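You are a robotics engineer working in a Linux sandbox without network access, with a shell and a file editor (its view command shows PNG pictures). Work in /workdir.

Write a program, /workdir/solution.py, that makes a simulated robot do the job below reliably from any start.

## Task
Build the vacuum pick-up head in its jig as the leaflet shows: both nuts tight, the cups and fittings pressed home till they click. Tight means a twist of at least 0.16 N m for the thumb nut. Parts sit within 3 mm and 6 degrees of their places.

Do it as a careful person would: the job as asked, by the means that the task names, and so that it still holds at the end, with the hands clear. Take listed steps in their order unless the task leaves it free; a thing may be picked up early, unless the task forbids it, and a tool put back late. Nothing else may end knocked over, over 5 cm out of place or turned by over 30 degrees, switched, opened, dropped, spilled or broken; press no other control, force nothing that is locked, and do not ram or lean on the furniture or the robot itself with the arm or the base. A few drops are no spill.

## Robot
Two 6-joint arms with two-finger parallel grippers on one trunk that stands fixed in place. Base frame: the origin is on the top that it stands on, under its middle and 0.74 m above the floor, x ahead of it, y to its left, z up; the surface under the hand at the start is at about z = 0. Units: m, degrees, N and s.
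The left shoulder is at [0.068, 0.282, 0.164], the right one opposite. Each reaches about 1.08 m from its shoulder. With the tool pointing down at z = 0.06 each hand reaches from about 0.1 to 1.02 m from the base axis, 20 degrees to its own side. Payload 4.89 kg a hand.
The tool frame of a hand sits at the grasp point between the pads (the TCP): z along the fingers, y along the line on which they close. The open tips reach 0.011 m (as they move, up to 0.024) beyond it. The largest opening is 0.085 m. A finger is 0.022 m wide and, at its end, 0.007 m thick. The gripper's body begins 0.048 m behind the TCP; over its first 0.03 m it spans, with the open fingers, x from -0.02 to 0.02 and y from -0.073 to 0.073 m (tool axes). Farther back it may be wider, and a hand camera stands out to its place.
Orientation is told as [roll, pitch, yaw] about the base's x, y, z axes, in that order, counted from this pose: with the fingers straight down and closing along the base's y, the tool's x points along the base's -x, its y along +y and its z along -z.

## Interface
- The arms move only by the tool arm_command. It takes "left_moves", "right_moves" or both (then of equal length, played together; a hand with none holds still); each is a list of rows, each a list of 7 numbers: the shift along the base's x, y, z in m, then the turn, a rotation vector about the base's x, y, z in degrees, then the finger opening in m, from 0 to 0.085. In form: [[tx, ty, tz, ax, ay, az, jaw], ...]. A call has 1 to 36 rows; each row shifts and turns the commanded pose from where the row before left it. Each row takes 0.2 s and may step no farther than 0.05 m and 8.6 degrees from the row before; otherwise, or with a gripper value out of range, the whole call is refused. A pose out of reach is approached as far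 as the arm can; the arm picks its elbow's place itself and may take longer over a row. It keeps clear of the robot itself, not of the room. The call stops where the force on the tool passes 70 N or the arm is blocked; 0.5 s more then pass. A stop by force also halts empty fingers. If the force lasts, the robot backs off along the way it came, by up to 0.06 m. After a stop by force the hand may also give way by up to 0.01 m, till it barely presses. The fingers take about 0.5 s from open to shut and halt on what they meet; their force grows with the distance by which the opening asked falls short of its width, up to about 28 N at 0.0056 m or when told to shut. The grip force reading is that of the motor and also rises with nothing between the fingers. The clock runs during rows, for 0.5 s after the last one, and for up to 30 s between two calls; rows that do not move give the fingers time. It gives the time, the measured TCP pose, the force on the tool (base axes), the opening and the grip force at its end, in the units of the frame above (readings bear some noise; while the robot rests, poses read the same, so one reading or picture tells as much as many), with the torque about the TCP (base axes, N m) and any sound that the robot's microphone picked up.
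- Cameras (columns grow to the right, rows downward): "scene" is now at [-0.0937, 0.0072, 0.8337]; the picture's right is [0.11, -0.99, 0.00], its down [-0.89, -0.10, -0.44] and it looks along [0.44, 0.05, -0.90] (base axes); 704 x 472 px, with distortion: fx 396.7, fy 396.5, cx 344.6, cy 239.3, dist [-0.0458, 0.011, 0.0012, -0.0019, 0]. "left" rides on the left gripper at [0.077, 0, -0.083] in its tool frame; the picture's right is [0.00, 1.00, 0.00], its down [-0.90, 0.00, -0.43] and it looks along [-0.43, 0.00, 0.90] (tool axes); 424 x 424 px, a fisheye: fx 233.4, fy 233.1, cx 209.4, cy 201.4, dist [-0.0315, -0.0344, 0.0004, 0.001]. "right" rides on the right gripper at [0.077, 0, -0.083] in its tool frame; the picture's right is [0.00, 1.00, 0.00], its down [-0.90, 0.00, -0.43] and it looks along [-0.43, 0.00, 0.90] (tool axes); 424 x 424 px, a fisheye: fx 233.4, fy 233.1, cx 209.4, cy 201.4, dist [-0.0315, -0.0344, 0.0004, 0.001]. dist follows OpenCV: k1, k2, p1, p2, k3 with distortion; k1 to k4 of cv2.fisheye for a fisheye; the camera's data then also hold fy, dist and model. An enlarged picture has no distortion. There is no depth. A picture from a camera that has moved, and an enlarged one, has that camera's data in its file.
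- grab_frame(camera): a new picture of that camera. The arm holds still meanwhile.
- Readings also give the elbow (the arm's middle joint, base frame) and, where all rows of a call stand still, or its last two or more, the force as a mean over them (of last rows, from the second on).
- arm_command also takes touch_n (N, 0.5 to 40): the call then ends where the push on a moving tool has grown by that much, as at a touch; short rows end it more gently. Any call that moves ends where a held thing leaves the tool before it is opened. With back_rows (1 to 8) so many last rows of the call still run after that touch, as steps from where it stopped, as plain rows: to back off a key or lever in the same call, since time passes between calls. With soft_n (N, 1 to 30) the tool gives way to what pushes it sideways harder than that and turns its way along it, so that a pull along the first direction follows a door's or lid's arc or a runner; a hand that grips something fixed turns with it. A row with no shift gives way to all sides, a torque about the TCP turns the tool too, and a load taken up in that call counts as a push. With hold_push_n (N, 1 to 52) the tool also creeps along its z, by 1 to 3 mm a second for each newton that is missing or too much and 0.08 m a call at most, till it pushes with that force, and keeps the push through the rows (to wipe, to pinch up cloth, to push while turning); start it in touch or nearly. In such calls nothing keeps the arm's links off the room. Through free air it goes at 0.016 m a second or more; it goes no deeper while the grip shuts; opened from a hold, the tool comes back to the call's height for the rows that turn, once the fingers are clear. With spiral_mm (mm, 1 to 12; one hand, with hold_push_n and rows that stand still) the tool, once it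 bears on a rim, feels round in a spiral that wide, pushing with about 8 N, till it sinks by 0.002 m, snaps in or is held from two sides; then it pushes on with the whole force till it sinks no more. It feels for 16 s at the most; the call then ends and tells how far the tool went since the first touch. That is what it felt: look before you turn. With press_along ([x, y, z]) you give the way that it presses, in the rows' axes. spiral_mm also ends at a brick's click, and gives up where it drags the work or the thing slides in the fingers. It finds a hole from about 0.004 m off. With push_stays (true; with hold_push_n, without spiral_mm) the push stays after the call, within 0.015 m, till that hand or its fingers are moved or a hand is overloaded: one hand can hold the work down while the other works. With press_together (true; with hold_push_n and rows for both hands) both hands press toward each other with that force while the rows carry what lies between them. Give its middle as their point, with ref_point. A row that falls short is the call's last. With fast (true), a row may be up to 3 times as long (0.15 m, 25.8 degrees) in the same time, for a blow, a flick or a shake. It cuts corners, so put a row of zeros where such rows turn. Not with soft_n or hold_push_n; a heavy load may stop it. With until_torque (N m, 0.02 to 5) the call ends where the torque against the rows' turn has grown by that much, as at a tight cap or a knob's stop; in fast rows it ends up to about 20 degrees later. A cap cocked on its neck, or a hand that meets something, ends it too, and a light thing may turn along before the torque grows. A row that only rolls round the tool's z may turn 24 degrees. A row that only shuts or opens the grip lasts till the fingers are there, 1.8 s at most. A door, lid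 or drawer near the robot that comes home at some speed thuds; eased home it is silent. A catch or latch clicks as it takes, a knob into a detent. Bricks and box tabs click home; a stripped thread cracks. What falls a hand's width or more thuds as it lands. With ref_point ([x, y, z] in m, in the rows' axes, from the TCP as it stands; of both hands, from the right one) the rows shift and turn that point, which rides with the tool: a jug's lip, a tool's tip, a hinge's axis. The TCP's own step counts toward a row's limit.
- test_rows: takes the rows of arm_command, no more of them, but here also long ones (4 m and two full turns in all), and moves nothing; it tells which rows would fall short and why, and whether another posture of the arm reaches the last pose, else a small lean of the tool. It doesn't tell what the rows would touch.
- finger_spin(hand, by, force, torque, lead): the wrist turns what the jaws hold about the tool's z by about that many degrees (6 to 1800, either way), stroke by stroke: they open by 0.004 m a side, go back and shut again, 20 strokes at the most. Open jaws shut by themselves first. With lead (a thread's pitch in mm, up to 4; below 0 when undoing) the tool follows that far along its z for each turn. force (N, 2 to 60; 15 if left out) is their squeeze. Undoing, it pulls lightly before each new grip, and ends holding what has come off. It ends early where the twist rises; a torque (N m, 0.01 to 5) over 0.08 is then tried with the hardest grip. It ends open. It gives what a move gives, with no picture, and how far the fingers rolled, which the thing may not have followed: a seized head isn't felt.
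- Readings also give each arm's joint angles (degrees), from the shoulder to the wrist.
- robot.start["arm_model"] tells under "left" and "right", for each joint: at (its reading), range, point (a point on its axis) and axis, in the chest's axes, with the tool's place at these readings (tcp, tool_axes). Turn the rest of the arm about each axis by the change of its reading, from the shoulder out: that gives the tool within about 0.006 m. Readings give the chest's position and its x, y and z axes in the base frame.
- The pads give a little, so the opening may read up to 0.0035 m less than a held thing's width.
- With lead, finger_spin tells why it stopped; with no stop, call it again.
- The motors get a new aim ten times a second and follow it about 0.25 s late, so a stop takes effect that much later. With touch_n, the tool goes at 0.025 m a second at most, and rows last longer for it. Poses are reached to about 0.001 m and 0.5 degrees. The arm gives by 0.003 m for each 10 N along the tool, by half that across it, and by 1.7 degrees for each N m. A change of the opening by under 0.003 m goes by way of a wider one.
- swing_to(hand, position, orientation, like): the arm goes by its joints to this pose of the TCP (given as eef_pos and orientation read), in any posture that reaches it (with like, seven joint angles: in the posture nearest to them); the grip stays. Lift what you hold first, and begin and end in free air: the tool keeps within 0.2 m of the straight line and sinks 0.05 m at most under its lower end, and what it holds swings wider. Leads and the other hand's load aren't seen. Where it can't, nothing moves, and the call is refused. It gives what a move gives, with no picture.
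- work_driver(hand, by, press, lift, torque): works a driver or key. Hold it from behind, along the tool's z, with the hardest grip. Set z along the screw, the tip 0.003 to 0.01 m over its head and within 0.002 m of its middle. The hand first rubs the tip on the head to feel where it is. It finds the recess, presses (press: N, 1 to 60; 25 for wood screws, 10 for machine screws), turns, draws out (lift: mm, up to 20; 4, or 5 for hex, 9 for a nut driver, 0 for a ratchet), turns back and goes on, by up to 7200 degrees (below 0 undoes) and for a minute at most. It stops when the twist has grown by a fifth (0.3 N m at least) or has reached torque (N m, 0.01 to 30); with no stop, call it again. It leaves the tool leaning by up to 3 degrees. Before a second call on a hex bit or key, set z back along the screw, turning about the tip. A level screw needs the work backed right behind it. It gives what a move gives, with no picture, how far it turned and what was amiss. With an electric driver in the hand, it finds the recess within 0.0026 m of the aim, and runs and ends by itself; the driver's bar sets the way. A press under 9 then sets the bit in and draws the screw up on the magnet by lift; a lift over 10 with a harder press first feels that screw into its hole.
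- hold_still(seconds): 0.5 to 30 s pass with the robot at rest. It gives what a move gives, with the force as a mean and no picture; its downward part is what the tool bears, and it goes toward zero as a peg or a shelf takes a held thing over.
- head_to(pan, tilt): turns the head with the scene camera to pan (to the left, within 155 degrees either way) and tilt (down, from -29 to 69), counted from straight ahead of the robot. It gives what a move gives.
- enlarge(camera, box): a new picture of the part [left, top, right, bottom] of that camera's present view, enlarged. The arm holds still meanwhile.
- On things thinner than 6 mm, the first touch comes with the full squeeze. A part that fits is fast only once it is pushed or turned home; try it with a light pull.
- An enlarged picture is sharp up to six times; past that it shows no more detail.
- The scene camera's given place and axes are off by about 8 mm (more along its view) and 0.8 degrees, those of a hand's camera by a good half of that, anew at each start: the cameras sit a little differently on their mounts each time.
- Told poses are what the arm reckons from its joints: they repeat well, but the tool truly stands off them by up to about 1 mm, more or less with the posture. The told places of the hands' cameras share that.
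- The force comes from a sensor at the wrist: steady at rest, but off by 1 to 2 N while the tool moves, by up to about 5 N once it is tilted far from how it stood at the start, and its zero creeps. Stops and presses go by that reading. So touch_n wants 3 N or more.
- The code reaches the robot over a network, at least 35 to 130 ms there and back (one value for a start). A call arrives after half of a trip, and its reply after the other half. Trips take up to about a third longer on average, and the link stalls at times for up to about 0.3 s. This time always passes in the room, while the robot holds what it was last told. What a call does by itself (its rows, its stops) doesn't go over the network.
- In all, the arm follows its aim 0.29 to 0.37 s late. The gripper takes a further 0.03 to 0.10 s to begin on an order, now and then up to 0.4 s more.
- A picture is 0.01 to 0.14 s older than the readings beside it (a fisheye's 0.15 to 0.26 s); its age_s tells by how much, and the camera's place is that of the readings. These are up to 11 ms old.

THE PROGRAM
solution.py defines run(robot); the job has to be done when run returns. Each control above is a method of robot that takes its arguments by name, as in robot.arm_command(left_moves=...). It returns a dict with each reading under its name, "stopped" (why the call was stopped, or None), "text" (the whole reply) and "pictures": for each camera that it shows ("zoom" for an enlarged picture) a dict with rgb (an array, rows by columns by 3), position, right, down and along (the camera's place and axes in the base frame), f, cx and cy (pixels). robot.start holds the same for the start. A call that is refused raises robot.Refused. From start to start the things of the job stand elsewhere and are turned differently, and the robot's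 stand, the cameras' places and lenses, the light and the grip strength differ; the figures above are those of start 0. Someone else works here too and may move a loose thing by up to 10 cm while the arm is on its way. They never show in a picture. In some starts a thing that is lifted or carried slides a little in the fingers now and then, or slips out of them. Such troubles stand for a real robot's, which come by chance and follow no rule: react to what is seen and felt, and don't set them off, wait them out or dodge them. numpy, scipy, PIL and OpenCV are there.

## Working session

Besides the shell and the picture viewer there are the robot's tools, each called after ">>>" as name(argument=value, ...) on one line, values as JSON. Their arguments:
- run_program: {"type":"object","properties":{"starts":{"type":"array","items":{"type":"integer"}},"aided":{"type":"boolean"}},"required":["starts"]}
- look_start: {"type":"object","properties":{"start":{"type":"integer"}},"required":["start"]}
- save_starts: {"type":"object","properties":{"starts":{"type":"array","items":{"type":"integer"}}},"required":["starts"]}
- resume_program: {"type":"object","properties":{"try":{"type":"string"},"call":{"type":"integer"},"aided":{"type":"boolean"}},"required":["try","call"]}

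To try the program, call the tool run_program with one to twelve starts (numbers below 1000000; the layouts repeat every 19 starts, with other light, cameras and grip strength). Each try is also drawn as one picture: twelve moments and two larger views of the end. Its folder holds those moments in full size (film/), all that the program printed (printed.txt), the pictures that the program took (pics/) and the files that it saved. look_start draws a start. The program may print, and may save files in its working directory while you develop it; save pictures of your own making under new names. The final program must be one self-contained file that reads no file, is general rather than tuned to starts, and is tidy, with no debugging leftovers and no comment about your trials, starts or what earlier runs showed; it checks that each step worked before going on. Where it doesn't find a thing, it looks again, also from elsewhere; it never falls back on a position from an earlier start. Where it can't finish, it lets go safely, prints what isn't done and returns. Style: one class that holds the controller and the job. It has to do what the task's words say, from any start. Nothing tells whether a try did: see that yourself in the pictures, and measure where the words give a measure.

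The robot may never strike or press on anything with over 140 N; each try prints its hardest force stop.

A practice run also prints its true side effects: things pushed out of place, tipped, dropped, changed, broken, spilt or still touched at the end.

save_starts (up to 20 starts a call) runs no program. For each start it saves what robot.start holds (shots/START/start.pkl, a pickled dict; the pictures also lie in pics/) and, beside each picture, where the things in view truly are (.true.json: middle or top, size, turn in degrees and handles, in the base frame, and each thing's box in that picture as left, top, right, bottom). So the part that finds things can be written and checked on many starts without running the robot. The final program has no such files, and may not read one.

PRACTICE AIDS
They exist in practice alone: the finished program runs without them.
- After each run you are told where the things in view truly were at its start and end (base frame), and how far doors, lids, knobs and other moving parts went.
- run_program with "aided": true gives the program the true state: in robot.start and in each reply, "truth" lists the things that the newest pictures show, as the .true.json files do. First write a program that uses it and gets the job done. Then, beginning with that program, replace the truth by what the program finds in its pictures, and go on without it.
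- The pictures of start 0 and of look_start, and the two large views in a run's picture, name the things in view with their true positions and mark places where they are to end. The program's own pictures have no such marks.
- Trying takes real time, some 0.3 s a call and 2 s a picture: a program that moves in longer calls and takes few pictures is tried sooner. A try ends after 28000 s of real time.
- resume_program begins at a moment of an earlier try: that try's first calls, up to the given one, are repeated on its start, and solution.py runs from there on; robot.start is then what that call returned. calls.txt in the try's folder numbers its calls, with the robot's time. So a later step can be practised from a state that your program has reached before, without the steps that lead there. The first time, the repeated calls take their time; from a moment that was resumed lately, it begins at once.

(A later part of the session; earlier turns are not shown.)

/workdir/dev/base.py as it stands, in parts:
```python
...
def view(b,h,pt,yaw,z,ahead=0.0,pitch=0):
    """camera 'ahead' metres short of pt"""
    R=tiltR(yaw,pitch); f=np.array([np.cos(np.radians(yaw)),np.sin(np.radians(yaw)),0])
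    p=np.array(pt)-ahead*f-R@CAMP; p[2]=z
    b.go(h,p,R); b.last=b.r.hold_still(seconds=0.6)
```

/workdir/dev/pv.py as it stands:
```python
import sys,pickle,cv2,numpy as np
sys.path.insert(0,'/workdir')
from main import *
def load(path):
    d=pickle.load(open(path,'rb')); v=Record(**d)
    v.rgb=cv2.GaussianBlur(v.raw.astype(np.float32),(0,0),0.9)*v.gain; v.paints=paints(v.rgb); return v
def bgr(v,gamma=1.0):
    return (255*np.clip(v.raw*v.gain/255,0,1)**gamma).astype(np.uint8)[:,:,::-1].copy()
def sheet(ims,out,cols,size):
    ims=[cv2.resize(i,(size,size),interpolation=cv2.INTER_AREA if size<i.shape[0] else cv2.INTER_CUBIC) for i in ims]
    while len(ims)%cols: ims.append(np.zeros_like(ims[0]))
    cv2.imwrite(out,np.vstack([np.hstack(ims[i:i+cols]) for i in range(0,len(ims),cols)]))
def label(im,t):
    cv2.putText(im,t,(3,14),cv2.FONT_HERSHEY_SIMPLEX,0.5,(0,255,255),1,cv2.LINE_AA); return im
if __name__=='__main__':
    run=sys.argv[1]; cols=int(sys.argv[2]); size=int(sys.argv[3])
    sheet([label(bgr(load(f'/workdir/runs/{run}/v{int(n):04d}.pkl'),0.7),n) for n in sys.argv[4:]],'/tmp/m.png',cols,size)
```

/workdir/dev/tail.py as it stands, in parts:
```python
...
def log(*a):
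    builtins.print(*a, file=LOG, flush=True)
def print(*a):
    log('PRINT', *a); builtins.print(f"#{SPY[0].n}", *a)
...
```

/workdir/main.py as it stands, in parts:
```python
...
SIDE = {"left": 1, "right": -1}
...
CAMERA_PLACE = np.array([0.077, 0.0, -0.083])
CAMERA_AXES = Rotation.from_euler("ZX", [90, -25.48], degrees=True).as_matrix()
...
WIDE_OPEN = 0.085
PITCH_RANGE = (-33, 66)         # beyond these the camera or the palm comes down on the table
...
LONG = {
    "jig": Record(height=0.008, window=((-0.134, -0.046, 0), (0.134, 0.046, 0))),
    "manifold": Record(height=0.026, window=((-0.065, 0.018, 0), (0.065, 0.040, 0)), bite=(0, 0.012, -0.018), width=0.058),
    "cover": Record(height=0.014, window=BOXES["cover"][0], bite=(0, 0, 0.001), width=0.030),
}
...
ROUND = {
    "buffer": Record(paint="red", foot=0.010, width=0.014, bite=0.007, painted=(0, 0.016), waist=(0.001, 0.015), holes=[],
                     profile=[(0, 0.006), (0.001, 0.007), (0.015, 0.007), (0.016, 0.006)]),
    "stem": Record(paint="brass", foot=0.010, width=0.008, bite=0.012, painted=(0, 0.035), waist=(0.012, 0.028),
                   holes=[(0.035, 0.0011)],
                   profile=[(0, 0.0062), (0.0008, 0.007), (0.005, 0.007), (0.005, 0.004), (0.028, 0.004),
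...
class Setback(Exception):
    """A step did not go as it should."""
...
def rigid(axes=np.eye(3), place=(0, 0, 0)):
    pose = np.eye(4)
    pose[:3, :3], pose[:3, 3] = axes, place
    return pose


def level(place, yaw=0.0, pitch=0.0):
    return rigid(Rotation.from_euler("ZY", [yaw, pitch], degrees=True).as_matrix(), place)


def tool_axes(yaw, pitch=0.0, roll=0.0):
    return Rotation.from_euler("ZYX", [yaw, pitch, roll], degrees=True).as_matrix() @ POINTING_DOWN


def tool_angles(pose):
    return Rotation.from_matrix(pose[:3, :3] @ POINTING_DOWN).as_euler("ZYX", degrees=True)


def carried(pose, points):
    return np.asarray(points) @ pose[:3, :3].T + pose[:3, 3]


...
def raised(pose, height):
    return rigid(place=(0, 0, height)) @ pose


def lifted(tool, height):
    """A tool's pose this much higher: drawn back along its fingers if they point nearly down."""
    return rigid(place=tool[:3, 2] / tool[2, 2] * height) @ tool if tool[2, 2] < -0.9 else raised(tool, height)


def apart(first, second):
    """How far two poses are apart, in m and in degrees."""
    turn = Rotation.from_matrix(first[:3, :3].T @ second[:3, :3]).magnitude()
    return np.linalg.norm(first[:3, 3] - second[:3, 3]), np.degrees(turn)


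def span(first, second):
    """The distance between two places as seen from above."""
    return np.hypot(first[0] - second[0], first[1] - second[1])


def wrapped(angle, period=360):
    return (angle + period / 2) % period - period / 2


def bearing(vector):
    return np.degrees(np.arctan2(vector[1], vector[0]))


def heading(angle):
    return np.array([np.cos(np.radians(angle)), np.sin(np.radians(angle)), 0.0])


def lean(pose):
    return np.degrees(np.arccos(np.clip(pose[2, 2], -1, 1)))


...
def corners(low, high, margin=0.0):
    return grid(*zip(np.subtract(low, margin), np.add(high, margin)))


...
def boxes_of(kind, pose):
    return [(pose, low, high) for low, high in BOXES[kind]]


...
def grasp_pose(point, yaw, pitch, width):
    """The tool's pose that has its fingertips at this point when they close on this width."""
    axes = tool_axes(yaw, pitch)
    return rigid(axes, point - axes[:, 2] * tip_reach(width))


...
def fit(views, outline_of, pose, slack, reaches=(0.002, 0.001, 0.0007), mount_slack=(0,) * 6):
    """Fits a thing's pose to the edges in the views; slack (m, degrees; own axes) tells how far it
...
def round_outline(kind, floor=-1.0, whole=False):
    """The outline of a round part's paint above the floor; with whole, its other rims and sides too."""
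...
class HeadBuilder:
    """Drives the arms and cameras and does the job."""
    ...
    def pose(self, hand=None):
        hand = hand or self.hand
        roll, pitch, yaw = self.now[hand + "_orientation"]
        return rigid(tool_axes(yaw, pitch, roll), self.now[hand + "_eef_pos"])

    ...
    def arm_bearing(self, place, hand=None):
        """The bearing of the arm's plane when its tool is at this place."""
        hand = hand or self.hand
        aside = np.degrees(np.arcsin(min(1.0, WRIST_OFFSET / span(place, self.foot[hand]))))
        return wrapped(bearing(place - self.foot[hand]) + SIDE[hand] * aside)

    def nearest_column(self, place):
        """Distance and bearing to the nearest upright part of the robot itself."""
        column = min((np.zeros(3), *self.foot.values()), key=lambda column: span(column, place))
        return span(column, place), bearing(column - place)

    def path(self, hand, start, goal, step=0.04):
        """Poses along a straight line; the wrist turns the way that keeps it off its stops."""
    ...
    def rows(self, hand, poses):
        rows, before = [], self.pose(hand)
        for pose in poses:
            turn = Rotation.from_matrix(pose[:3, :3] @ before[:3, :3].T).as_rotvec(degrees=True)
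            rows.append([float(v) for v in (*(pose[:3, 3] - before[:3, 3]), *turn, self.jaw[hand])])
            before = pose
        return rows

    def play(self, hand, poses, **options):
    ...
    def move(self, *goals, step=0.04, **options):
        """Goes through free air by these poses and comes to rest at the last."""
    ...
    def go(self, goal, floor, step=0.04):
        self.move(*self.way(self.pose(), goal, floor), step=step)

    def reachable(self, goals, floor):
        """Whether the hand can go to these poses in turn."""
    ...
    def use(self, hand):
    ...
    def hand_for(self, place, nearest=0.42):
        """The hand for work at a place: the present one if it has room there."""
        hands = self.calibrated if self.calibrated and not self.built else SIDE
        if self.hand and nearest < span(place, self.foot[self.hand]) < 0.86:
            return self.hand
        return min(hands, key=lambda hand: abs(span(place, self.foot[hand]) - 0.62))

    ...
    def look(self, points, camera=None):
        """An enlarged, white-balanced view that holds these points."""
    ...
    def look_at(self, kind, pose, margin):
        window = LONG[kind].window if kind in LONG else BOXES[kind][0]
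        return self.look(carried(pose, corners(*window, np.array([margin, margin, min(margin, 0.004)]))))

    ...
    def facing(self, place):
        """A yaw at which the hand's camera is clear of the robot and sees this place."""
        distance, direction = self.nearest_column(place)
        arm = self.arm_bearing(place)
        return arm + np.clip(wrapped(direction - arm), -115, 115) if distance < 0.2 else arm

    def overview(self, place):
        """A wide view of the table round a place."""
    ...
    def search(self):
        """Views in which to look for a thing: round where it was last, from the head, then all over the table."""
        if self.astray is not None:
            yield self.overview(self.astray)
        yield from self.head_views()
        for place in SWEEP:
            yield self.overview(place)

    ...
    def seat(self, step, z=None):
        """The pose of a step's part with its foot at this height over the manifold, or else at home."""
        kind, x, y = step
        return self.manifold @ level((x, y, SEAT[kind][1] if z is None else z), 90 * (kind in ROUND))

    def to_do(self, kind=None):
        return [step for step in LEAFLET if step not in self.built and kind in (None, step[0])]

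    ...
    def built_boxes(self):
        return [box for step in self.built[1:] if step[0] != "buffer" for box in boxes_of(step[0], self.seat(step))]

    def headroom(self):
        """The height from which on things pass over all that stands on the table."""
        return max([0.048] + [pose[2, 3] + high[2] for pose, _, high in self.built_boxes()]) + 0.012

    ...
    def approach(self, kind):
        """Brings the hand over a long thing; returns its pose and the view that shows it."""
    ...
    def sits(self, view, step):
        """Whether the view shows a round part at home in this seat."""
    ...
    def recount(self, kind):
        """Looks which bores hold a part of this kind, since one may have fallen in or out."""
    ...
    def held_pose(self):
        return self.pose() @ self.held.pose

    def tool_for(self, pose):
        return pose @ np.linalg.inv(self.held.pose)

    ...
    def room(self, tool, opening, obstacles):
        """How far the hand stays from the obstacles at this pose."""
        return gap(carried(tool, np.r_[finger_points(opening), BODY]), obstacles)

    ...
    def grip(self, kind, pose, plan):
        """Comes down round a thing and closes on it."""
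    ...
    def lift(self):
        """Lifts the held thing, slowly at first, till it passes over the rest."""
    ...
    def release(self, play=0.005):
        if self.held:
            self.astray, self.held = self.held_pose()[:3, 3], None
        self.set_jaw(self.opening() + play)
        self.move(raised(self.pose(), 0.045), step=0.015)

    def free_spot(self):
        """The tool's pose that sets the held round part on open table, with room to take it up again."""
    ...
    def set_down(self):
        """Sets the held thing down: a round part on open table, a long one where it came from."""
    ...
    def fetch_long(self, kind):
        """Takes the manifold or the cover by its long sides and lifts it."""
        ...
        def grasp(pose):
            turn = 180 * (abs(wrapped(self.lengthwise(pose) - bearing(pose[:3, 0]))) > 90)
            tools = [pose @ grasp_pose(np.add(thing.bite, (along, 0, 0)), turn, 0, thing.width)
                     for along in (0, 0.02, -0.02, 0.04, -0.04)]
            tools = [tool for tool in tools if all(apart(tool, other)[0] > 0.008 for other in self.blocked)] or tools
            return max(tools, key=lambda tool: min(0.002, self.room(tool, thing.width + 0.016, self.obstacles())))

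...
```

```bash
cd /workdir && grep -E "ring_outline|jig_outline|screw" runs/015_start7/log.txt | cut -c1-170 | head -32; grep -E "ring_outline" runs/012_start7/log.txt | cut -c1-170 | head -8; python3 -c "
import sys; sys.path.insert(0,'dev')
from pv import *
fs=['runs/015_start7/f0126.jpg','runs/015_start7/f0144.jpg','runs/015_start7/f0162.jpg','runs/015_start15/f0335.jpg']
sheet([cv2.imread(f) for f in fs],'/tmp/m.png',2,700)"
```

```text
   fit v[15] ring_outline share 0.96 pose [413.5 229.6 37.2] ypr[-88.5   0.    0. ] delta [4.8 -1.4 11.2] ypr[0. 0. 0.]
   fit v[18, 21, 24, 27, 30, 33, 36] ring_outline share 0.97 pose [419.1 239.2 26.9] ypr[-88.7   0.    0. ] delta [-9.5 5.9 0.9] ypr[-0.3  0.   0. ]
   fit v[38] jig_outline share 0.81 pose [236.8 35.2 8.0] ypr[-90.   0.   0.] delta [0.5 0.1 0.0] ypr[-0.1  0.   0. ]
   fit v[38] screw_outline share 0.48 pose [236.8 35.3 8.0] ypr[-90.   0.   0.] delta [-0.1 -0.1 0.0] ypr[-0.  0.  0.]
   fit v[40] ring_outline share 0.97 pose [419.3 239.3 26.0] ypr[-88.7   0.    0. ] delta [-0.0 0.1 0.0] ypr[-0.2  0.   0. ]
   fit v[40, 42] ring_outline share 0.89 pose [419.3 239.6 26.0] ypr[-88.8   0.    0. ] delta [-0.2 -0.0 0.0] ypr[-0.  0.  0.]
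   fit v[54] ring_outline share 0.92 pose [290.5 64.8 34.7] ypr[-100.8   -1.3   -8.7] delta [3.6 -4.6 18.7] ypr[-1.4 -1.3 -8.7]
   fit v[54] ring_outline share 0.92 pose [290.4 64.8 34.8] ypr[-100.8   -1.4   -8.8] delta [0.3 -1.1 8.8] ypr[-1.4 -1.4 -8.8]
   fit v[54] ring_outline share 0.92 pose [290.4 64.8 35.0] ypr[-100.8   -1.4   -9. ] delta [-4.6 4.2 -6.0] ypr[-1.4 -1.4 -9. ]
   fit v[54] ring_outline share 0.93 pose [290.4 64.7 35.2] ypr[-100.9   -1.5   -9.1] delta [-9.5 9.4 -20.8] ypr[-1.5 -1.5 -9.1]
   fit v[56] ring_outline share 0.92 pose [290.4 64.7 34.3] ypr[-100.7   -1.3   -7.8] delta [4.7 -1.0 18.3] ypr[-0.3 -1.3 -7.8]
   fit v[56] ring_outline share 0.93 pose [290.4 64.7 34.4] ypr[-100.7   -1.3   -8. ] delta [1.1 -0.0 8.4] ypr[-0.3 -1.3 -8. ]
   fit v[56] ring_outline share 0.93 pose [290.4 64.7 34.5] ypr[-100.7   -1.3   -8.2] delta [-4.3 1.5 -6.5] ypr[-0.3 -1.3 -8.2]
   fit v[56, 58] ring_outline share 0.95 pose [290.3 64.6 34.2] ypr[-100.7   -1.2   -7.8] delta [0.1 0.0 -0.3] ypr[0.  0.  0.3]
   fit v[65] ring_outline share 0.99 pose [226.8 35.7 92.6] ypr[-90.4  -0.4   0. ] delta [-0.2 0.2 0.3] ypr[-0.2 -0.2  0. ]
   fit v[73] ring_outline share 0.97 pose [226.3 35.3 35.0] ypr[-90.    0.1   0. ] delta [-0.1 -0.3 1.0] ypr[0.  0.1 0. ]
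   fit v[74] ring_outline share 0.85 pose [226.5 35.8 34.0] ypr[-90.   0.   0.] delta [-0.6 -0.1 0.0] ypr[-0.  0.  0.]
   fit v[84] ring_outline share 0.79 pose [227.4 34.3 34.0] ypr[-90.2   0.    0. ] delta [1.5 0.9 0.0] ypr[-0.2  0.   0. ]
   fit v[126] ring_outline share 0.61 pose [227.1 34.3 34.0] ypr[-90.1   0.    0. ] delta [-0.0 -0.3 0.0] ypr[0.2 0.  0. ]
   fit v[144] ring_outline share 0.47 pose [226.2 35.6 34.0] ypr[-90.1   0.    0. ] delta [-1.3 -0.9 0.0] ypr[-0.1  0.   0. ]
   fit v[162] ring_outline share 0.73 pose [226.8 36.9 34.0] ypr[-89.8   0.    0. ] delta [-2.6 -0.3 0.0] ypr[0.3 0.  0. ]
   fit v[205] ring_outline share 0.94 pose [227.1 34.4 34.0] ypr[-90.2   0.    0. ] delta [2.6 0.3 0.0] ypr[-0.4  0.   0. ]
   fit v[433] ring_outline share 0.84 pose [227.1 34.3 34.0] ypr[-90.2   0.    0. ] delta [0.0 0.0 0.0] ypr[-0.  0.  0.]
   fit v[460] ring_outline share 0.75 pose [227.5 34.4 34.0] ypr[-90.2   0.    0. ] delta [-0.0 0.3 0.0] ypr[-0.  0.  0.]
   fit v[478] ring_outline share 0.56 pose [226.1 36.6 34.0] ypr[-90.1   0.    0. ] delta [-2.2 -1.4 0.0] ypr[0.1 0.  0. ]
   fit v[496] ring_outline share 0.65 pose [227.5 36.2 34.0] ypr[-90.   0.   0.] delta [0.4 1.4 0.0] ypr[0.1 0.  0. ]
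   fit v[516] ring_outline share 0.72 pose [226.6 35.4 34.0] ypr[-90.   0.   0.] delta [0.8 -0.9 0.0] ypr[0. 0. 0.]
   fit v[534] ring_outline share 0.95 pose [226.9 34.5 34.0] ypr[-90.3   0.    0. ] delta [0.9 0.3 0.0] ypr[-0.3  0.   0. ]
   fit v[558] ring_outline share 0.66 pose [227.4 36.5 34.0] ypr[-90.   0.   0.] delta [-2.0 0.5 0.0] ypr[0.3 0.  0. ]
   fit v[580, 583, 586, 589, 592, 595, 598] ring_outline share 0.92 pose [224.9 35.7 34.0] ypr[-90.   0.   0.] delta [0.8 -2.5 0.0] ypr[-0.  0.  0.]
   fit v[608] ring_outline share 0.92 pose [224.7 35.7 34.0] ypr[-90.   0.   0.] delta [0.0 -0.2 0.0] ypr[-0.  0.  0.]
   fit v[646] ring_outline share 0.93 pose [224.7 35.7 34.0] ypr[-90.   0.   0.] delta [-0.0 -0.0 0.0] ypr[0. 0. 0.]
   fit v[15] ring_outline share 0.60 pose [410.7 238.6 26.0] ypr[-88.5   0.    0. ] delta [0.6 0.0 0.0] ypr[-0.5  0.   0. ]
   fit v[17, 19, 21, 23, 25, 27, 29] ring_outline share 0.98 pose [419.0 239.1 26.6] ypr[-88.6   0.    0. ] delta [-0.2 8.4 0.6] ypr[-0.1  0.   0. ]
   fit v[33] ring_outline share 0.96 pose [419.4 239.0 26.0] ypr[-88.6   0.    0. ] delta [-0.1 -0.2 0.0] ypr[-0.5  0.   0. ]
   fit v[35] ring_outline share 0.96 pose [419.0 239.3 26.0] ypr[-88.6   0.    0. ] delta [-0.4 -0.4 0.0] ypr[-0.1  0.   0. ]
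   fit v[57] ring_outline share 0.95 pose [421.6 239.0 26.0] ypr[-88.7   0.    0. ] delta [-0.1 -0.1 0.0] ypr[-0.6  0.   0. ]
   fit v[59] ring_outline share 0.96 pose [421.3 239.1 26.0] ypr[-88.7   0.    0. ] delta [-0.1 -0.3 0.0] ypr[-0.  0.  0.]
   fit v[66] ring_outline share 1.00 pose [227.3 49.1 86.5] ypr[-89.8  -0.2   0.3] delta [0.0 0.1 0.6] ypr[0.1 0.  0.3]
   fit v[74] ring_outline share 0.97 pose [226.5 49.1 39.8] ypr[-90.2   2.6   0.4] delta [-0.0 -0.1 5.8] ypr[-0.2  2.6  0.4]
```

View /tmp/m.png

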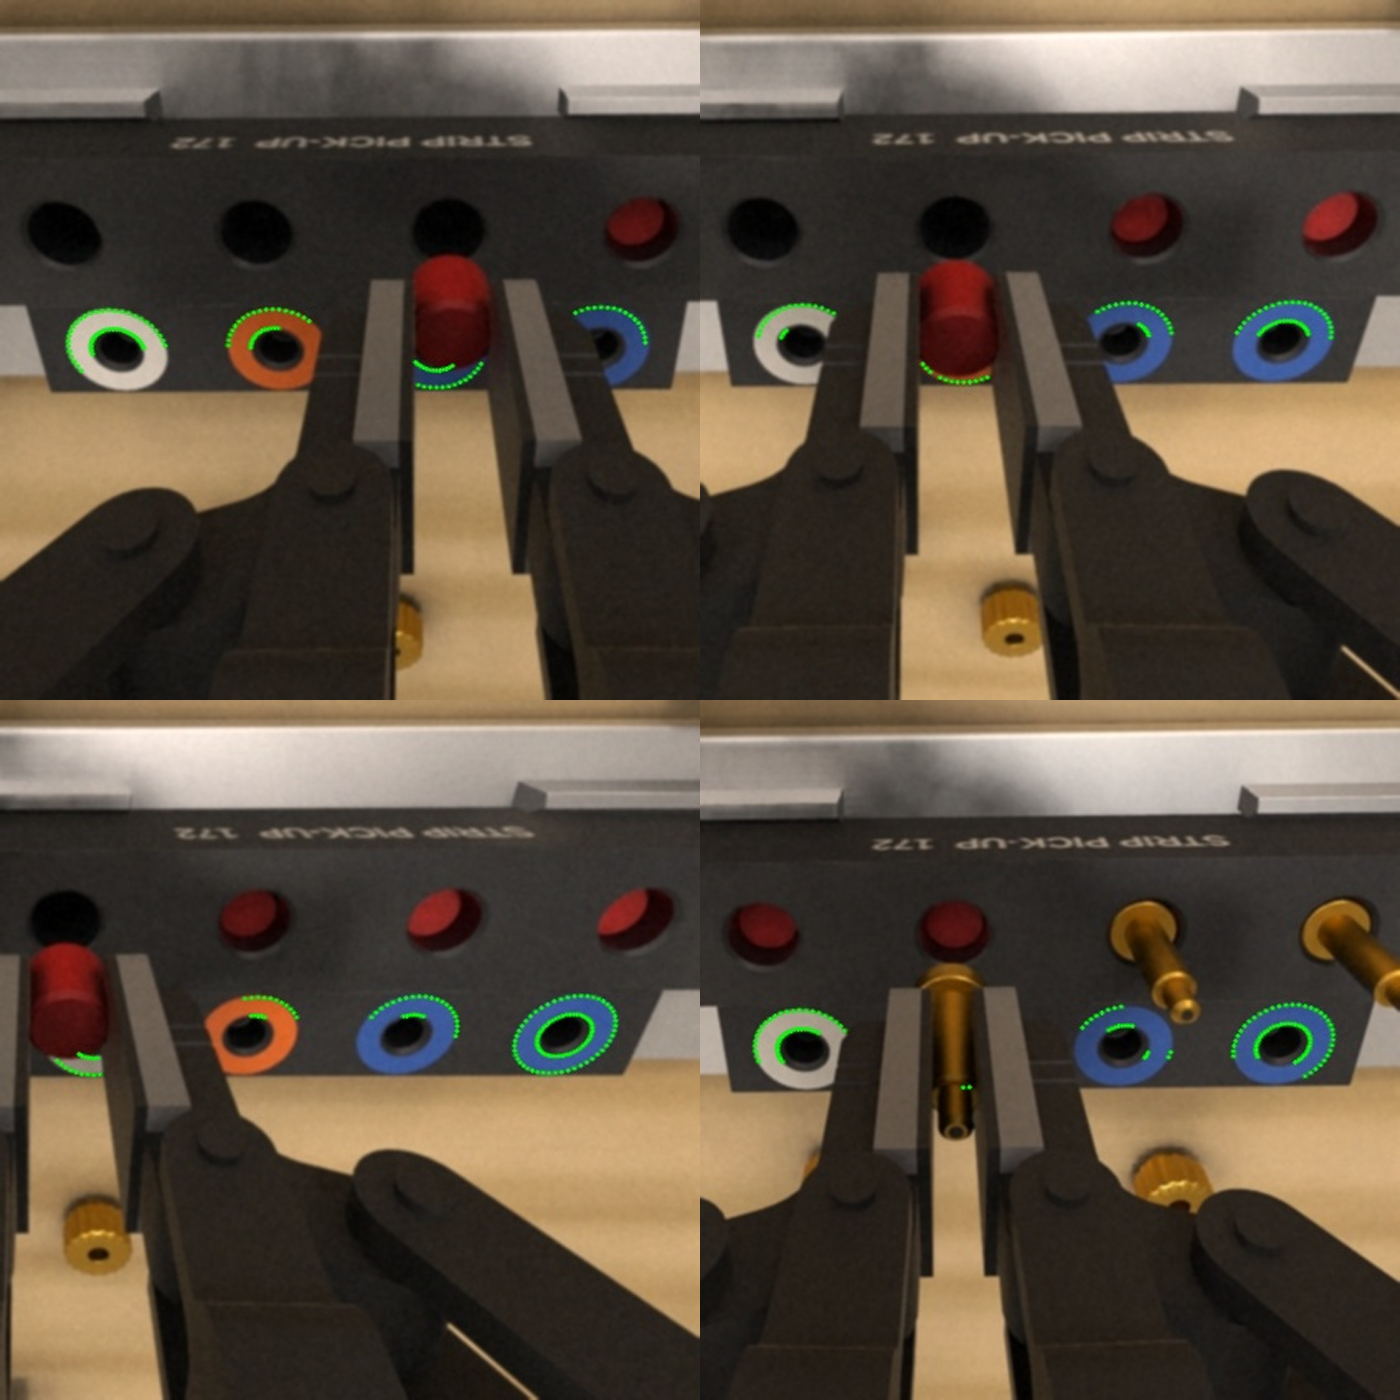

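```bash
cd /workdir && cat > dev/t_cal2.py <<'EOF'
import sys; sys.path.insert(0,'/workdir/dev')
from pv import *
import glob,re
np.set_printoptions(suppress=True,linewidth=200,precision=2)
def six(T): return np.r_[T[:3,3]*1e3,Rotation.from_matrix(T[:3,:3]).as_rotvec(degrees=True)]
NOM=rigid(CAMERA_AXES,CAMERA_PLACE)
for run in sys.argv[1:]:
    L=open(f'/workdir/runs/{run}/log.txt').read().split('\n')
    cal=[eval(re.search(r'v(\[.*?\])',l).group(1)) for l in L if re.search(r'fit v\[.*,.*,.*,.*\] ring',l)]
    tr=[int(re.search(r'v\[(\d+)\]',l).group(1)) for i,l in enumerate(L) if re.search(r'fit v\[\d+\] ring',l) and L[i+1].startswith('== check')]
    ld=lambda ns:[load(f'/workdir/runs/{run}/v{n:04d}.pkl') for n in ns]
    tv=ld(tr); 
    for hand in SIDE:
        views=[v for v in tv if v.camera==hand]
        if len(views)<4: continue
        m0=np.linalg.inv(views[0].tool)@views[0].pose
        print(run,hand,len(views),'mount',six(np.linalg.inv(NOM)@m0))
        home=level((0.225,0.035,0.034),-90)
        eyes=[v.pose.copy() for v in views]
        for name,sl,ms in (('xy',(0.002,0.002,0,0,0,0.3),(0,)*6),('xyz',(0.002,0.002,0.003,0,0,0.3),(0,)*6),('xyz+tilt',(0.002,0.002,0.003,1,1,0.3),(0,)*6)):
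            for v,e in zip(views,eyes): v.pose=e
            p,s=fit(views,ring_outline,home,sl,(0.004,0.002,0.001,0.0007),ms); print('   ',name,round(s,2),six(np.linalg.inv(home)@p))
EOF
python3 dev/t_cal2.py 015_start7 015_start15 015_start17 015_start18 015_start14 014_start2 014_start0 014_start6
```

```text
015_start7 right 11 mount [-5.29  4.38 13.46  0.08 -0.13  0.25]
    xy 0.54 [ 0.53  2.17  0.    0.    0.   -0.2 ]
    xyz 0.68 [-0.29  1.23  1.34  0.    0.   -0.15]
    xyz+tilt 0.69 [-0.13  1.21  1.54 -0.35  0.24  0.01]
015_start15 right 10 mount [-1.59  0.41  6.59  0.09 -0.07  0.7 ]
    xy 0.7 [1.21 0.27 0.   0.   0.   0.18]
    xyz 0.76 [ 1.15 -0.02  0.39  0.    0.    0.09]
    xyz+tilt 0.77 [ 0.93 -0.03  0.71 -0.77 -0.35 -0.09]
015_start17 left 8 mount [ 1.26  1.12  3.81 -0.22 -0.6   0.32]
    xy 0.51 [-0.25 -0.73  0.    0.    0.    0.23]
    xyz 0.51 [-0.19 -0.55 -0.35  0.    0.    0.22]
    xyz+tilt 0.51 [-0.25 -0.54 -0.33 -0.12 -0.15  0.16]
015_start17 right 9 mount [ 1.82  1.79 -3.15  0.14 -0.11  0.07]
    xy 0.75 [-0.15  0.08  0.    0.    0.   -0.11]
    xyz 0.75 [-0.14  0.04  0.06  0.    0.   -0.1 ]
    xyz+tilt 0.75 [-0.26  0.04  0.16 -0.18 -0.15 -0.21]
015_start18 left 8 mount [-0.99 -1.42 -2.06  0.11 -0.29  0.19]
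    xy 0.47 [ 0.38 -0.9   0.    0.    0.    0.15]
    xyz 0.49 [ 0.45 -0.55 -0.69  0.    0.    0.1 ]
    xyz+tilt 0.49 [ 0.43 -0.55 -0.14 -1.05 -0.05  0.07]
015_start18 right 10 mount [ 0.22  0.87  1.72 -0.44  0.01 -0.2 ]
    xy 0.53 [0.43 0.29 0.   0.   0.   0.27]
    xyz 0.59 [ 0.72 -0.09  0.65  0.    0.    0.37]
    xyz+tilt 0.59 [ 0.53 -0.04  0.67 -0.11 -0.3   0.15]
015_start14 right 10 mount [ 4.54 -0.02 -3.42 -0.61 -0.21 -0.44]
    xy 0.62 [ 0.12  0.14  0.    0.    0.   -0.28]
    xyz 0.62 [ 0.11  0.09  0.08  0.    0.   -0.29]
    xyz+tilt 0.62 [ 0.11  0.04  0.4  -0.59  0.03 -0.27]
014_start2 left 8 mount [-1.44 -0.73 -5.67  0.1   0.21 -0.19]
    xy 0.48 [-0.31 -0.56  0.    0.    0.   -0.06]
    xyz 0.49 [-0.33 -0.68  0.28  0.    0.   -0.08]
    xyz+tilt 0.49 [-0.4  -0.68  0.25  0.   -0.2  -0.17]
014_start2 right 10 mount [ 3.84 -0.36  3.23 -0.27  0.53 -0.16]
    xy 0.48 [0.59 1.27 0.   0.   0.   0.05]
    xyz 0.65 [0.38 0.57 0.86 0.   0.   0.21]
    xyz+tilt 0.66 [0.41 0.59 0.76 0.18 0.05 0.24]
014_start0 right 8 mount [-1.34 -1.57  2.78  0.38  0.16 -0.08]
    xy 0.6 [0.09 0.4  0.   0.   0.   0.38]
    xyz 0.59 [ 0.09  0.44 -0.06  0.    0.    0.37]
    xyz+tilt 0.6 [ 0.03  0.42  0.14 -0.36 -0.08  0.32]
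014_start6 right 9 mount [ 0.91  2.9  -0.17 -0.23 -0.07 -0.54]
    xy 0.56 [ 0.59 -0.06  0.    0.    0.    0.35]
    xyz 0.58 [ 0.59  0.23 -0.35  0.    0.    0.26]
    xyz+tilt 0.6 [ 0.33  0.29 -0.63  0.46 -0.32  0.01]
```

```bash
cd /workdir && cp main.py dev/main_v2.py && cat > dev/ed.py <<'EOF'
class Ed:
    def __init__(s,p='/workdir/main.py'): s.p=p; s.s=open(p).read()
    def __call__(s,a,b,n=1):
        assert s.s.count(a)==n,(a,s.s.count(a))
        s.s=s.s.replace(a,b)
    def save(s): open(s.p,'w').write(s.s)
EOF
python3 - <<'EOF'
import sys; sys.path.insert(0,'/workdir/dev')
from ed import Ed
rep=Ed()
rep('''def lifted(tool, height):
    """A tool's pose this much higher: drawn back along its fingers if they point nearly down."""
    return rigid(place=tool[:3, 2] / tool[2, 2] * height) @ tool if tool[2, 2] < -0.9 else raised(tool, height)
''','''def lifted(tool, height):
    """A tool's pose this much higher: drawn back along its fingers if they point nearly down."""
    return rigid(place=tool[:3, 2] / tool[2, 2] * height) @ tool if tool[2, 2] < -0.9 else raised(tool, height)


def cleared(tool, floor):
    """A tool's pose over this one and no lower than the floor; a tool that lies far over is turned upright."""
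    yaw, pitch, _ = tool_angles(tool)
    return lifted(rigid(tool_axes(yaw), tool[:3, 3]) if pitch > 35 else tool, max(0, floor - tool[2, 3]))
''')
rep('''            pose = lifted(pose, max(0, floor - pose[2, 3]))
            distance''','''            pose = cleared(pose, floor)
            distance''')
rep('''        self.play(hand, self.path(hand, here, lifted(here, np.clip(0.38 - here[2, 3], 0, 0.12))))''',
    '''        self.play(hand, self.path(hand, here, cleared(here, min(0.38, here[2, 3] + 0.12))))''')
rep('''            self.move(lifted(self.pose(), 0.125 - self.pose()[2, 3]), step=0.02)''',
    '''            self.move(cleared(self.pose(), 0.125), step=0.02)''')
rep('''            self.play(self.hand, self.path(self.hand, self.pose(), lifted(self.pose(), 0.1)))''',
    '''            self.play(self.hand, self.path(self.hand, self.pose(), cleared(self.pose(), 0.22)))''')
rep('''        if self.hand and nearest < span(place, self.foot[self.hand]) < 0.86:
            return self.hand
        return min(hands, key=lambda hand: abs(span(place, self.foot[hand]) - 0.62))''',
'''        spans = {hand: span(place, self.foot[hand]) for hand in SIDE}
        if self.hand and nearest < spans[self.hand] < 0.86:
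            return self.hand
        return min(hands, key=lambda hand: (spans[hand] > 0.86, abs(spans[hand] - 0.62)))''')
rep('''        """A wide view of the table round a place."""
        place = np.array([min(place[0], 0.46), place[1], 0.02])
        self.use(self.hand_for(place, 0.3))
        self.jaw[self.hand] = WIDE_OPEN
        distance, direction = self.nearest_column(place)
        stand = place - max(0, 0.18 - distance) * heading(direction) + (0, 0, 0.2)
        self.go(rigid(tool_axes(self.facing(place)), stand), 0.2)
        return self.look(carried(level(place, self.facing(place)), corners((-0.15, -0.15, 0), (0.15, 0.15, 0))))
''','''        """A wide view of the table round a place, or none if the hand cannot get there."""
        place = np.array([min(place[0], 0.46), place[1], 0.02])
        self.use(self.hand_for(place, 0.3))
        self.jaw[self.hand] = WIDE_OPEN
        distance, direction = self.nearest_column(place)
        for back in (0, 0.05, 0.1):
            aside = max(0, 0.18 - distance) * heading(direction) + back * heading(self.arm_bearing(place))
            stand = rigid(tool_axes(self.facing(place)), place - aside + (0, 0, 0.2))
            if self.reachable([stand], 0.2):
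                self.go(stand, 0.2)
                return [self.look(carried(level(place, self.facing(place)), corners((-0.15, -0.15, 0), (0.15, 0.15, 0))))]
        return []
''')
rep('''            yield self.overview(self.astray)
''','''            yield from self.overview(self.astray)
''')
rep('''            yield self.overview(place)
''','''            yield from self.overview(place)
''')
rep('''(0.01, 0.01, 0.0005, 0, 0, 3)''','''(0.01, 0.01, 0, 0, 0, 3)''')
rep('''        view.boxes += self.built_boxes()
        return view
''','''        view.boxes += self.built_boxes() + (boxes_of(self.held.kind, self.held_pose()) if self.held else [])
        return view
''')
rep('''            for patch in sorted(found, key=lambda patch: -patch.area)[:4]:''',
    '''            for patch in sorted(found, key=lambda patch: (0.02 + span(patch.place, self.astray)) / patch.area)[:4]:''')
rep('''        self.astray = None          # where the thing in work was last known to be''',
    '''        self.astray = np.array([0.3, 0.0, 0.0])     # where the thing in work was last known to be''')
rep('''        if self.astray is not None:
            yield from self.overview(self.astray)
''','''        yield from self.overview(self.astray)
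''')
# buffers are the same either way up
rep('''    for yaw, pitch, (end, cost) in product(yaws, (PITCH_RANGE[0], -28, -15, 0, 15, 30), ((0, 200), (-90, 400), (90, 400))):''',
    '''    ends = [(0, 200), (-90, 400), (90, 400)] + [(180, 200)] * (kind == "buffer")
    for yaw, pitch, (end, cost) in product(yaws, (PITCH_RANGE[0], -28, -15, 0, 15, 30), ends):''')
rep('''            again = grasp_pose(spot, bearing(-part[:3, 2]), PITCH_RANGE[0] * (lean(part) > 30), 0.02)
            if (min(self.room(pose, 0.04, obstacles) for pose in (tool, again)) > 0.015
                    and self.reachable([raised(tool, 0.025), tool], self.headroom() + 0.06)):
                return tool''','''            again = grasp_pose(spot, bearing(-part[:3, 2]), PITCH_RANGE[0], 0.02) if lean(part) > 30 else tool
            if (abs(wrapped(tool_angles(again)[0] - self.arm_bearing(spot))) < 150
                    and min(self.room(pose, 0.04, obstacles) for pose in (tool, again)) > 0.015
                    and self.reachable([raised(tool, 0.06), tool, again], self.headroom() + 0.06)):
                return tool''')
rep('''        turns = (0, 20, -20, 40, -40) if rest > 35 else (0, 30, -30, 60, -60, 90, -90, 120, -120)
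''','''        turns = (0, 20, -20, 40, -40, 60, -60, 90, -90, 120, -120)
''')
rep.save()
EOF
grep -n "def turning_grasps" -A22 main.py; python3 - <<'EOF'
import pickle,numpy as np
st=pickle.load(open('/workdir/shots/0/start.pkl','rb'))
print(st['arm_model']['right'])
EOF
```

```text
597:def turning_grasps(kind, pose):
598-    """By the sides with a pitched tool, to stand a lying part up or lay down one that is on its head."""
599-    part, axis = ROUND[kind], pose[:3, 2]
600-    waist = carried(pose, [(0, 0, z) for z in np.arange(*part.waist, 0.001)])
601-    surface, fingers = rims(kind, pose), finger_points(part.width)
602-    yaws = range(0, 360, 30) if abs(axis[2]) > 0.999 else (bearing(axis), bearing(axis) + 180)
603-    ends = [(0, 200), (-90, 400), (90, 400)] + [(180, 200)] * (kind == "buffer")
604-    for yaw, pitch, (end, cost) in product(yaws, (PITCH_RANGE[0], -28, -15, 0, 15, 30), ends):
605-        rest = pitch + wrapped(end - np.degrees(np.arctan2(axis @ heading(yaw), axis[2])))
606-        if not PITCH_RANGE[0] <= rest <= PITCH_RANGE[1]:
607-            continue
608-        up = tool_axes(0, rest)[2]
609-        for point, depth in product(waist[::3], (-0.002, 0, 0.0015, 0.004)):
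610-            tool = grasp_pose(point + depth * tool_axes(yaw, pitch)[:, 2], yaw, pitch, part.width)
611-            inverse = np.linalg.inv(tool)
612-            x, _, z = carried(inverse, waist).T
613-            hold = np.sum((np.abs(x) < FINGER_HALF_WIDTH) & (z < tip_reach(part.width)))
614-            if hold >= 4 and (carried(inverse, surface) @ up).min() < (fingers @ up).min() + 0.001:
615-                yield Record(tool=tool, width=part.width, rest=rest, final=False,
616-                             cost=cost - 6 * min(hold, 12) + 0.3 * (abs(pitch) + abs(rest)))
617-
618-
619-def shifting_grasps(kind, pose):
{'at': [2.54, -0.45, 0.0, 94.62, 94.21, 90.01, 2.59], 'range': [[-170.0, 170.0], [-95.0, 112.0], [0.0, 0.0], [2.0, 164.0], [-66.0, 273.0], [-170.0, 170.0], [-175.0, 175.0]], 'point': [[0.06, -0.42, 0.0], [0.0539, -0.2821, 0.0], [0.0539, -0.2821, 0.0], [0.0564, -0.4132, 0.425], [0.4469, -0.3958, 0.3965], [0.4413, -0.269, 0.3965], [0.5413, -0.2646, 0.2966]], 'axis': [[0.0, 0.0, 1.0], [-0.0443, 0.999, 0.0], [0.0, 0.0, 0.0], [-0.0443, 0.999, 0.0], [0.0443, -0.999, 0.0], [-0.999, -0.0443, -0.0007], [0.0007, -0.0002, -1.0]], 'slides': [False, False, False, False, False, False, False], 'tcp': [0.5414, -0.2646, 0.1545], 'tool_axes': [[-1.0, 0.001, -0.0007], [0.001, 1.0, -0.0002], [0.0007, -0.0002, -1.0]]}
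```

```bash
cd /workdir && python3 - <<'EOF'
import sys; sys.path.insert(0,'/workdir/dev')
from ed import Ed
rep=Ed()
rep('''    slope = np.linalg.norm(shades[:, 6:-4]''','''    shades -= shades.mean(-1, keepdims=True) * (colours == "blue")[:, None, None]     # blue is too dark to go by brightness
    slope = np.linalg.norm(shades[:, 6:-4]''')
rep('''        view.rgb -= view.rgb.mean(-1, keepdims=True)    # by colour alone, or the manifold's edge is taken for the cover's
''','')
rep('''        self.lifted = set()         # the kinds of which one has been off its place
''','''        self.origin = {}            # where the long things were first taken up
''')
rep('''        if kind in self.lifted:
            rises''','''        if kind in self.origin:
            rises''')
rep('''        self.lifted.add(kind)
''','')
rep('''        if kind in self.lifted:
            pose, share''','''        if kind in self.origin:
            pose, share''')
rep('''        self.grip(kind, pose, Record(tool=grasp(pose), width=thing.width, final=True))
''','''        if kind == "cover" and pose[:3, 0] @ self.manifold[:3, 0] < 0:
            pose = pose @ level((0, 0, 0), 180)
        self.grip(kind, pose, Record(tool=grasp(pose), width=thing.width, final=True))
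        self.origin.setdefault(kind, pose)
''')
rep('''        if self.held_pose()[:3, 0] @ self.manifold[:3, 0] < 0:
            self.held.pose = self.held.pose @ level((0, 0, 0), 180)
''','')
rep('''        self.lift()
        tool = self.free_spot() if self.held.kind in ROUND else self.held.plan.tool
''','''        self.lift()
        kind = self.held.kind
        tool = self.free_spot() if kind in ROUND else self.tool_for(self.origin[kind])
''')
rep('''        self.release(0.010)

    def get_clear''','''        self.release(0.010)
        if kind in LONG:
            self.seen[kind] = [self.origin[kind]]

    def get_clear''')
rep('''        rows = self.rows(self.hand, poses[1:] or poses)
        return "fall short" not in self.robot.test_rows(**{self.hand + "_moves": rows[:36]})["text"]
''','''        try:
            verdict = self.robot.test_rows(**{self.hand + "_moves": self.rows(self.hand, poses[1:] or poses)[:36]})
        except self.robot.Refused:
            return False
        return "fall short" not in verdict["text"]
''')
rep('''        for view in self.search():
            found = [patch''','''        for view in self.search():
            for step in self.to_do(kind) if view.camera != "scene" else ():
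                if self.sits(view, step):
                    return self.seat(step)
            found = [patch''')
rep('''        view = self.look_at("cover", self.seat(step), 0.012)
        pose, share = fit([view], cover_outline, self.seat(step), (0.0005, 0.0005, 0.002, 0, 1, 0.5), (0.003, 0.0015, 0.0007))
        if share < 0.6 or np.any(np.greater(apart(pose, self.seat(step)), (0.0035, 2.5))):
            raise Setback("it does not lie flat on the manifold")
        self.built.append(step)
''','''        if not self.sits(self.look_at("cover", self.seat(step), 0.012), step):
            raise Setback("it does not lie flat on the manifold")
        self.built.append(step)
''')
rep('''        """Whether the view shows a round part at home in this seat."""
        kind, home = step[0], self.seat(step)
''','''        """Whether the view shows a step's part at home."""
        kind, home = step[0], self.seat(step)
        if kind == "cover":
            pose, share = fit([view], cover_outline, home, (0.0005, 0.0005, 0.002, 0, 1, 0.5), (0.003, 0.0015, 0.0007))
            return share > 0.6 and np.all(np.less(apart(pose, home), (0.0035, 2.5)))
''')
rep('''    def build(self):
''','''    def recover(self, step):
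        """Empties the hand after a setback and checks on what that may have upset."""
        self.get_clear()
        if step[0] == "cover" and "cover" in self.origin and not self.seen["cover"]:
            pose, view = self.approach("cover")
            if self.sits(view, step):
                return self.built.append(step)
            self.seen["cover"] = [pose]
            self.fetch_long("cover")
            self.set_down()
        if step[0] in ("buffer", "stem", "cover"):
            self.recount("buffer" if step[0] == "buffer" else "stem")

    def build(self):
''')
rep('''                    self.get_clear()
                    if step[0] in ("buffer", "stem"):
                        self.recount(step[0])
                    failed = False
''','''                    self.recover(step)
                    failed = False
''')
rep('''            except (Setback, self.robot.Refused) as setback:''','''            except (Setback, self.robot.Refused, ValueError, cv2.error) as setback:''')
rep.save()
EOF
cat > dev/t_blue.py <<'EOF'
import sys; sys.path.insert(0,'/workdir/dev')
from pv import *
import main, main_v2, glob, re
np.set_printoptions(suppress=True,linewidth=200,precision=2)
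from collections import defaultdict
R=defaultdict(list)
num=lambda s:[float(x) for x in re.findall(r'-?\d+\.?\d*',s)]
for run in sorted(glob.glob('/workdir/runs/01[45]_start*')):
    L=open(run+'/log.txt').read().split('\n')
    for i,l in enumerate(L):
        m=re.search(r'fit v\[(\d+)\] (cover_outline|ring_outline|outline) share (\S+) pose (.*) delta',l)
        if not m or float(m.group(3))<0.5: continue
        if m.group(2)=='outline':
            if 'matched' in L[i-1] and 'fitting' in L[i-1]: name='fitting'
            else: continue
        else: name=m.group(2)
        p=num(m.group(4)); pose=rigid(Rotation.from_euler('ZYX',p[3:],degrees=True).as_matrix(),np.array(p[:3])/1e3)
        v=load(f'{run}/v{int(m.group(1)):04d}.pkl'); out=[]
        for M in (main_v2,main):
            q,s=M.fit([v],getattr(M,name) if name!='fitting' else M.round_outline('fitting',0.015),pose,(0.002,0.002,0,0,0,1),(0.002,0.001,0.0007)); out.append((q,s))
        d=np.linalg.inv(v.tool)[:3,:3]@(out[1][0][:3,3]-out[0][0][:3,3])*1e3
        R[name].append([out[0][1],out[1][1],d[0],d[1]])
for k,v in R.items(): v=np.array(v); print(k,len(v),'mean',v.mean(0),'min',v.min(0),'max',v.max(0),'sd',v.std(0))
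EOF
python3 dev/t_blue.py
python3 - <<'EOF'
import sys; sys.path.insert(0,'/workdir/dev')
from pv import *
import glob,re
# sits() on overviews: every to-do seat, and the built ones
for run in sorted(glob.glob('/workdir/runs/015_start*')):
    L=open(run+'/log.txt').read().split('\n')
    for i,l in enumerate(L):
        if l.startswith('== hunt') and L[i+1].startswith('== overview') and L[i+2].startswith('#') and 'reach' not in L[i+2]:
            kind=l.split()[2]; n=int(L[i+2].split()[0][1:])+1
            try: v=load(f'{run}/v{n:04d}.pkl')
            except FileNotFoundError: continue
            s=pickle.load(open(sorted(f for f in glob.glob(f'{run}/s0*.pkl') if int(f[-8:-4])<n)[-1],'rb'))
            b=HeadBuilder.__new__(HeadBuilder); vars(b).update(s)
            todo=[bool(b.sits(v,st)) for st in b.to_do(kind)]
            if any(todo): print(run[14:],n,kind,todo)
print('done')
EOF
```

```text
ring_outline 185 mean [ 0.79  0.82  0.   -0.  ] min [ 0.22  0.21 -0.49 -0.19] max [1.   1.   0.2  0.22] sd [0.17 0.19 0.08 0.04]
cover_outline 55 mean [ 0.82  0.86 -0.31  0.1 ] min [ 0.56  0.45 -1.57 -1.63] max [1.   1.   0.07 0.97] sd [0.15 0.21 0.46 0.45]
fitting 16 mean [ 0.93  0.9  -0.01  0.  ] min [ 0.86  0.83 -0.05 -0.04] max [0.99 0.98 0.02 0.01] sd [0.04 0.04 0.01 0.01]
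015_start15 485 fitting [True]
015_start15 498 fitting [True]
015_start15 511 fitting [True]
015_start15 524 fitting [True]
015_start15 537 fitting [True]
015_start15 550 fitting [True]
015_start15 563 fitting [True]
done
```

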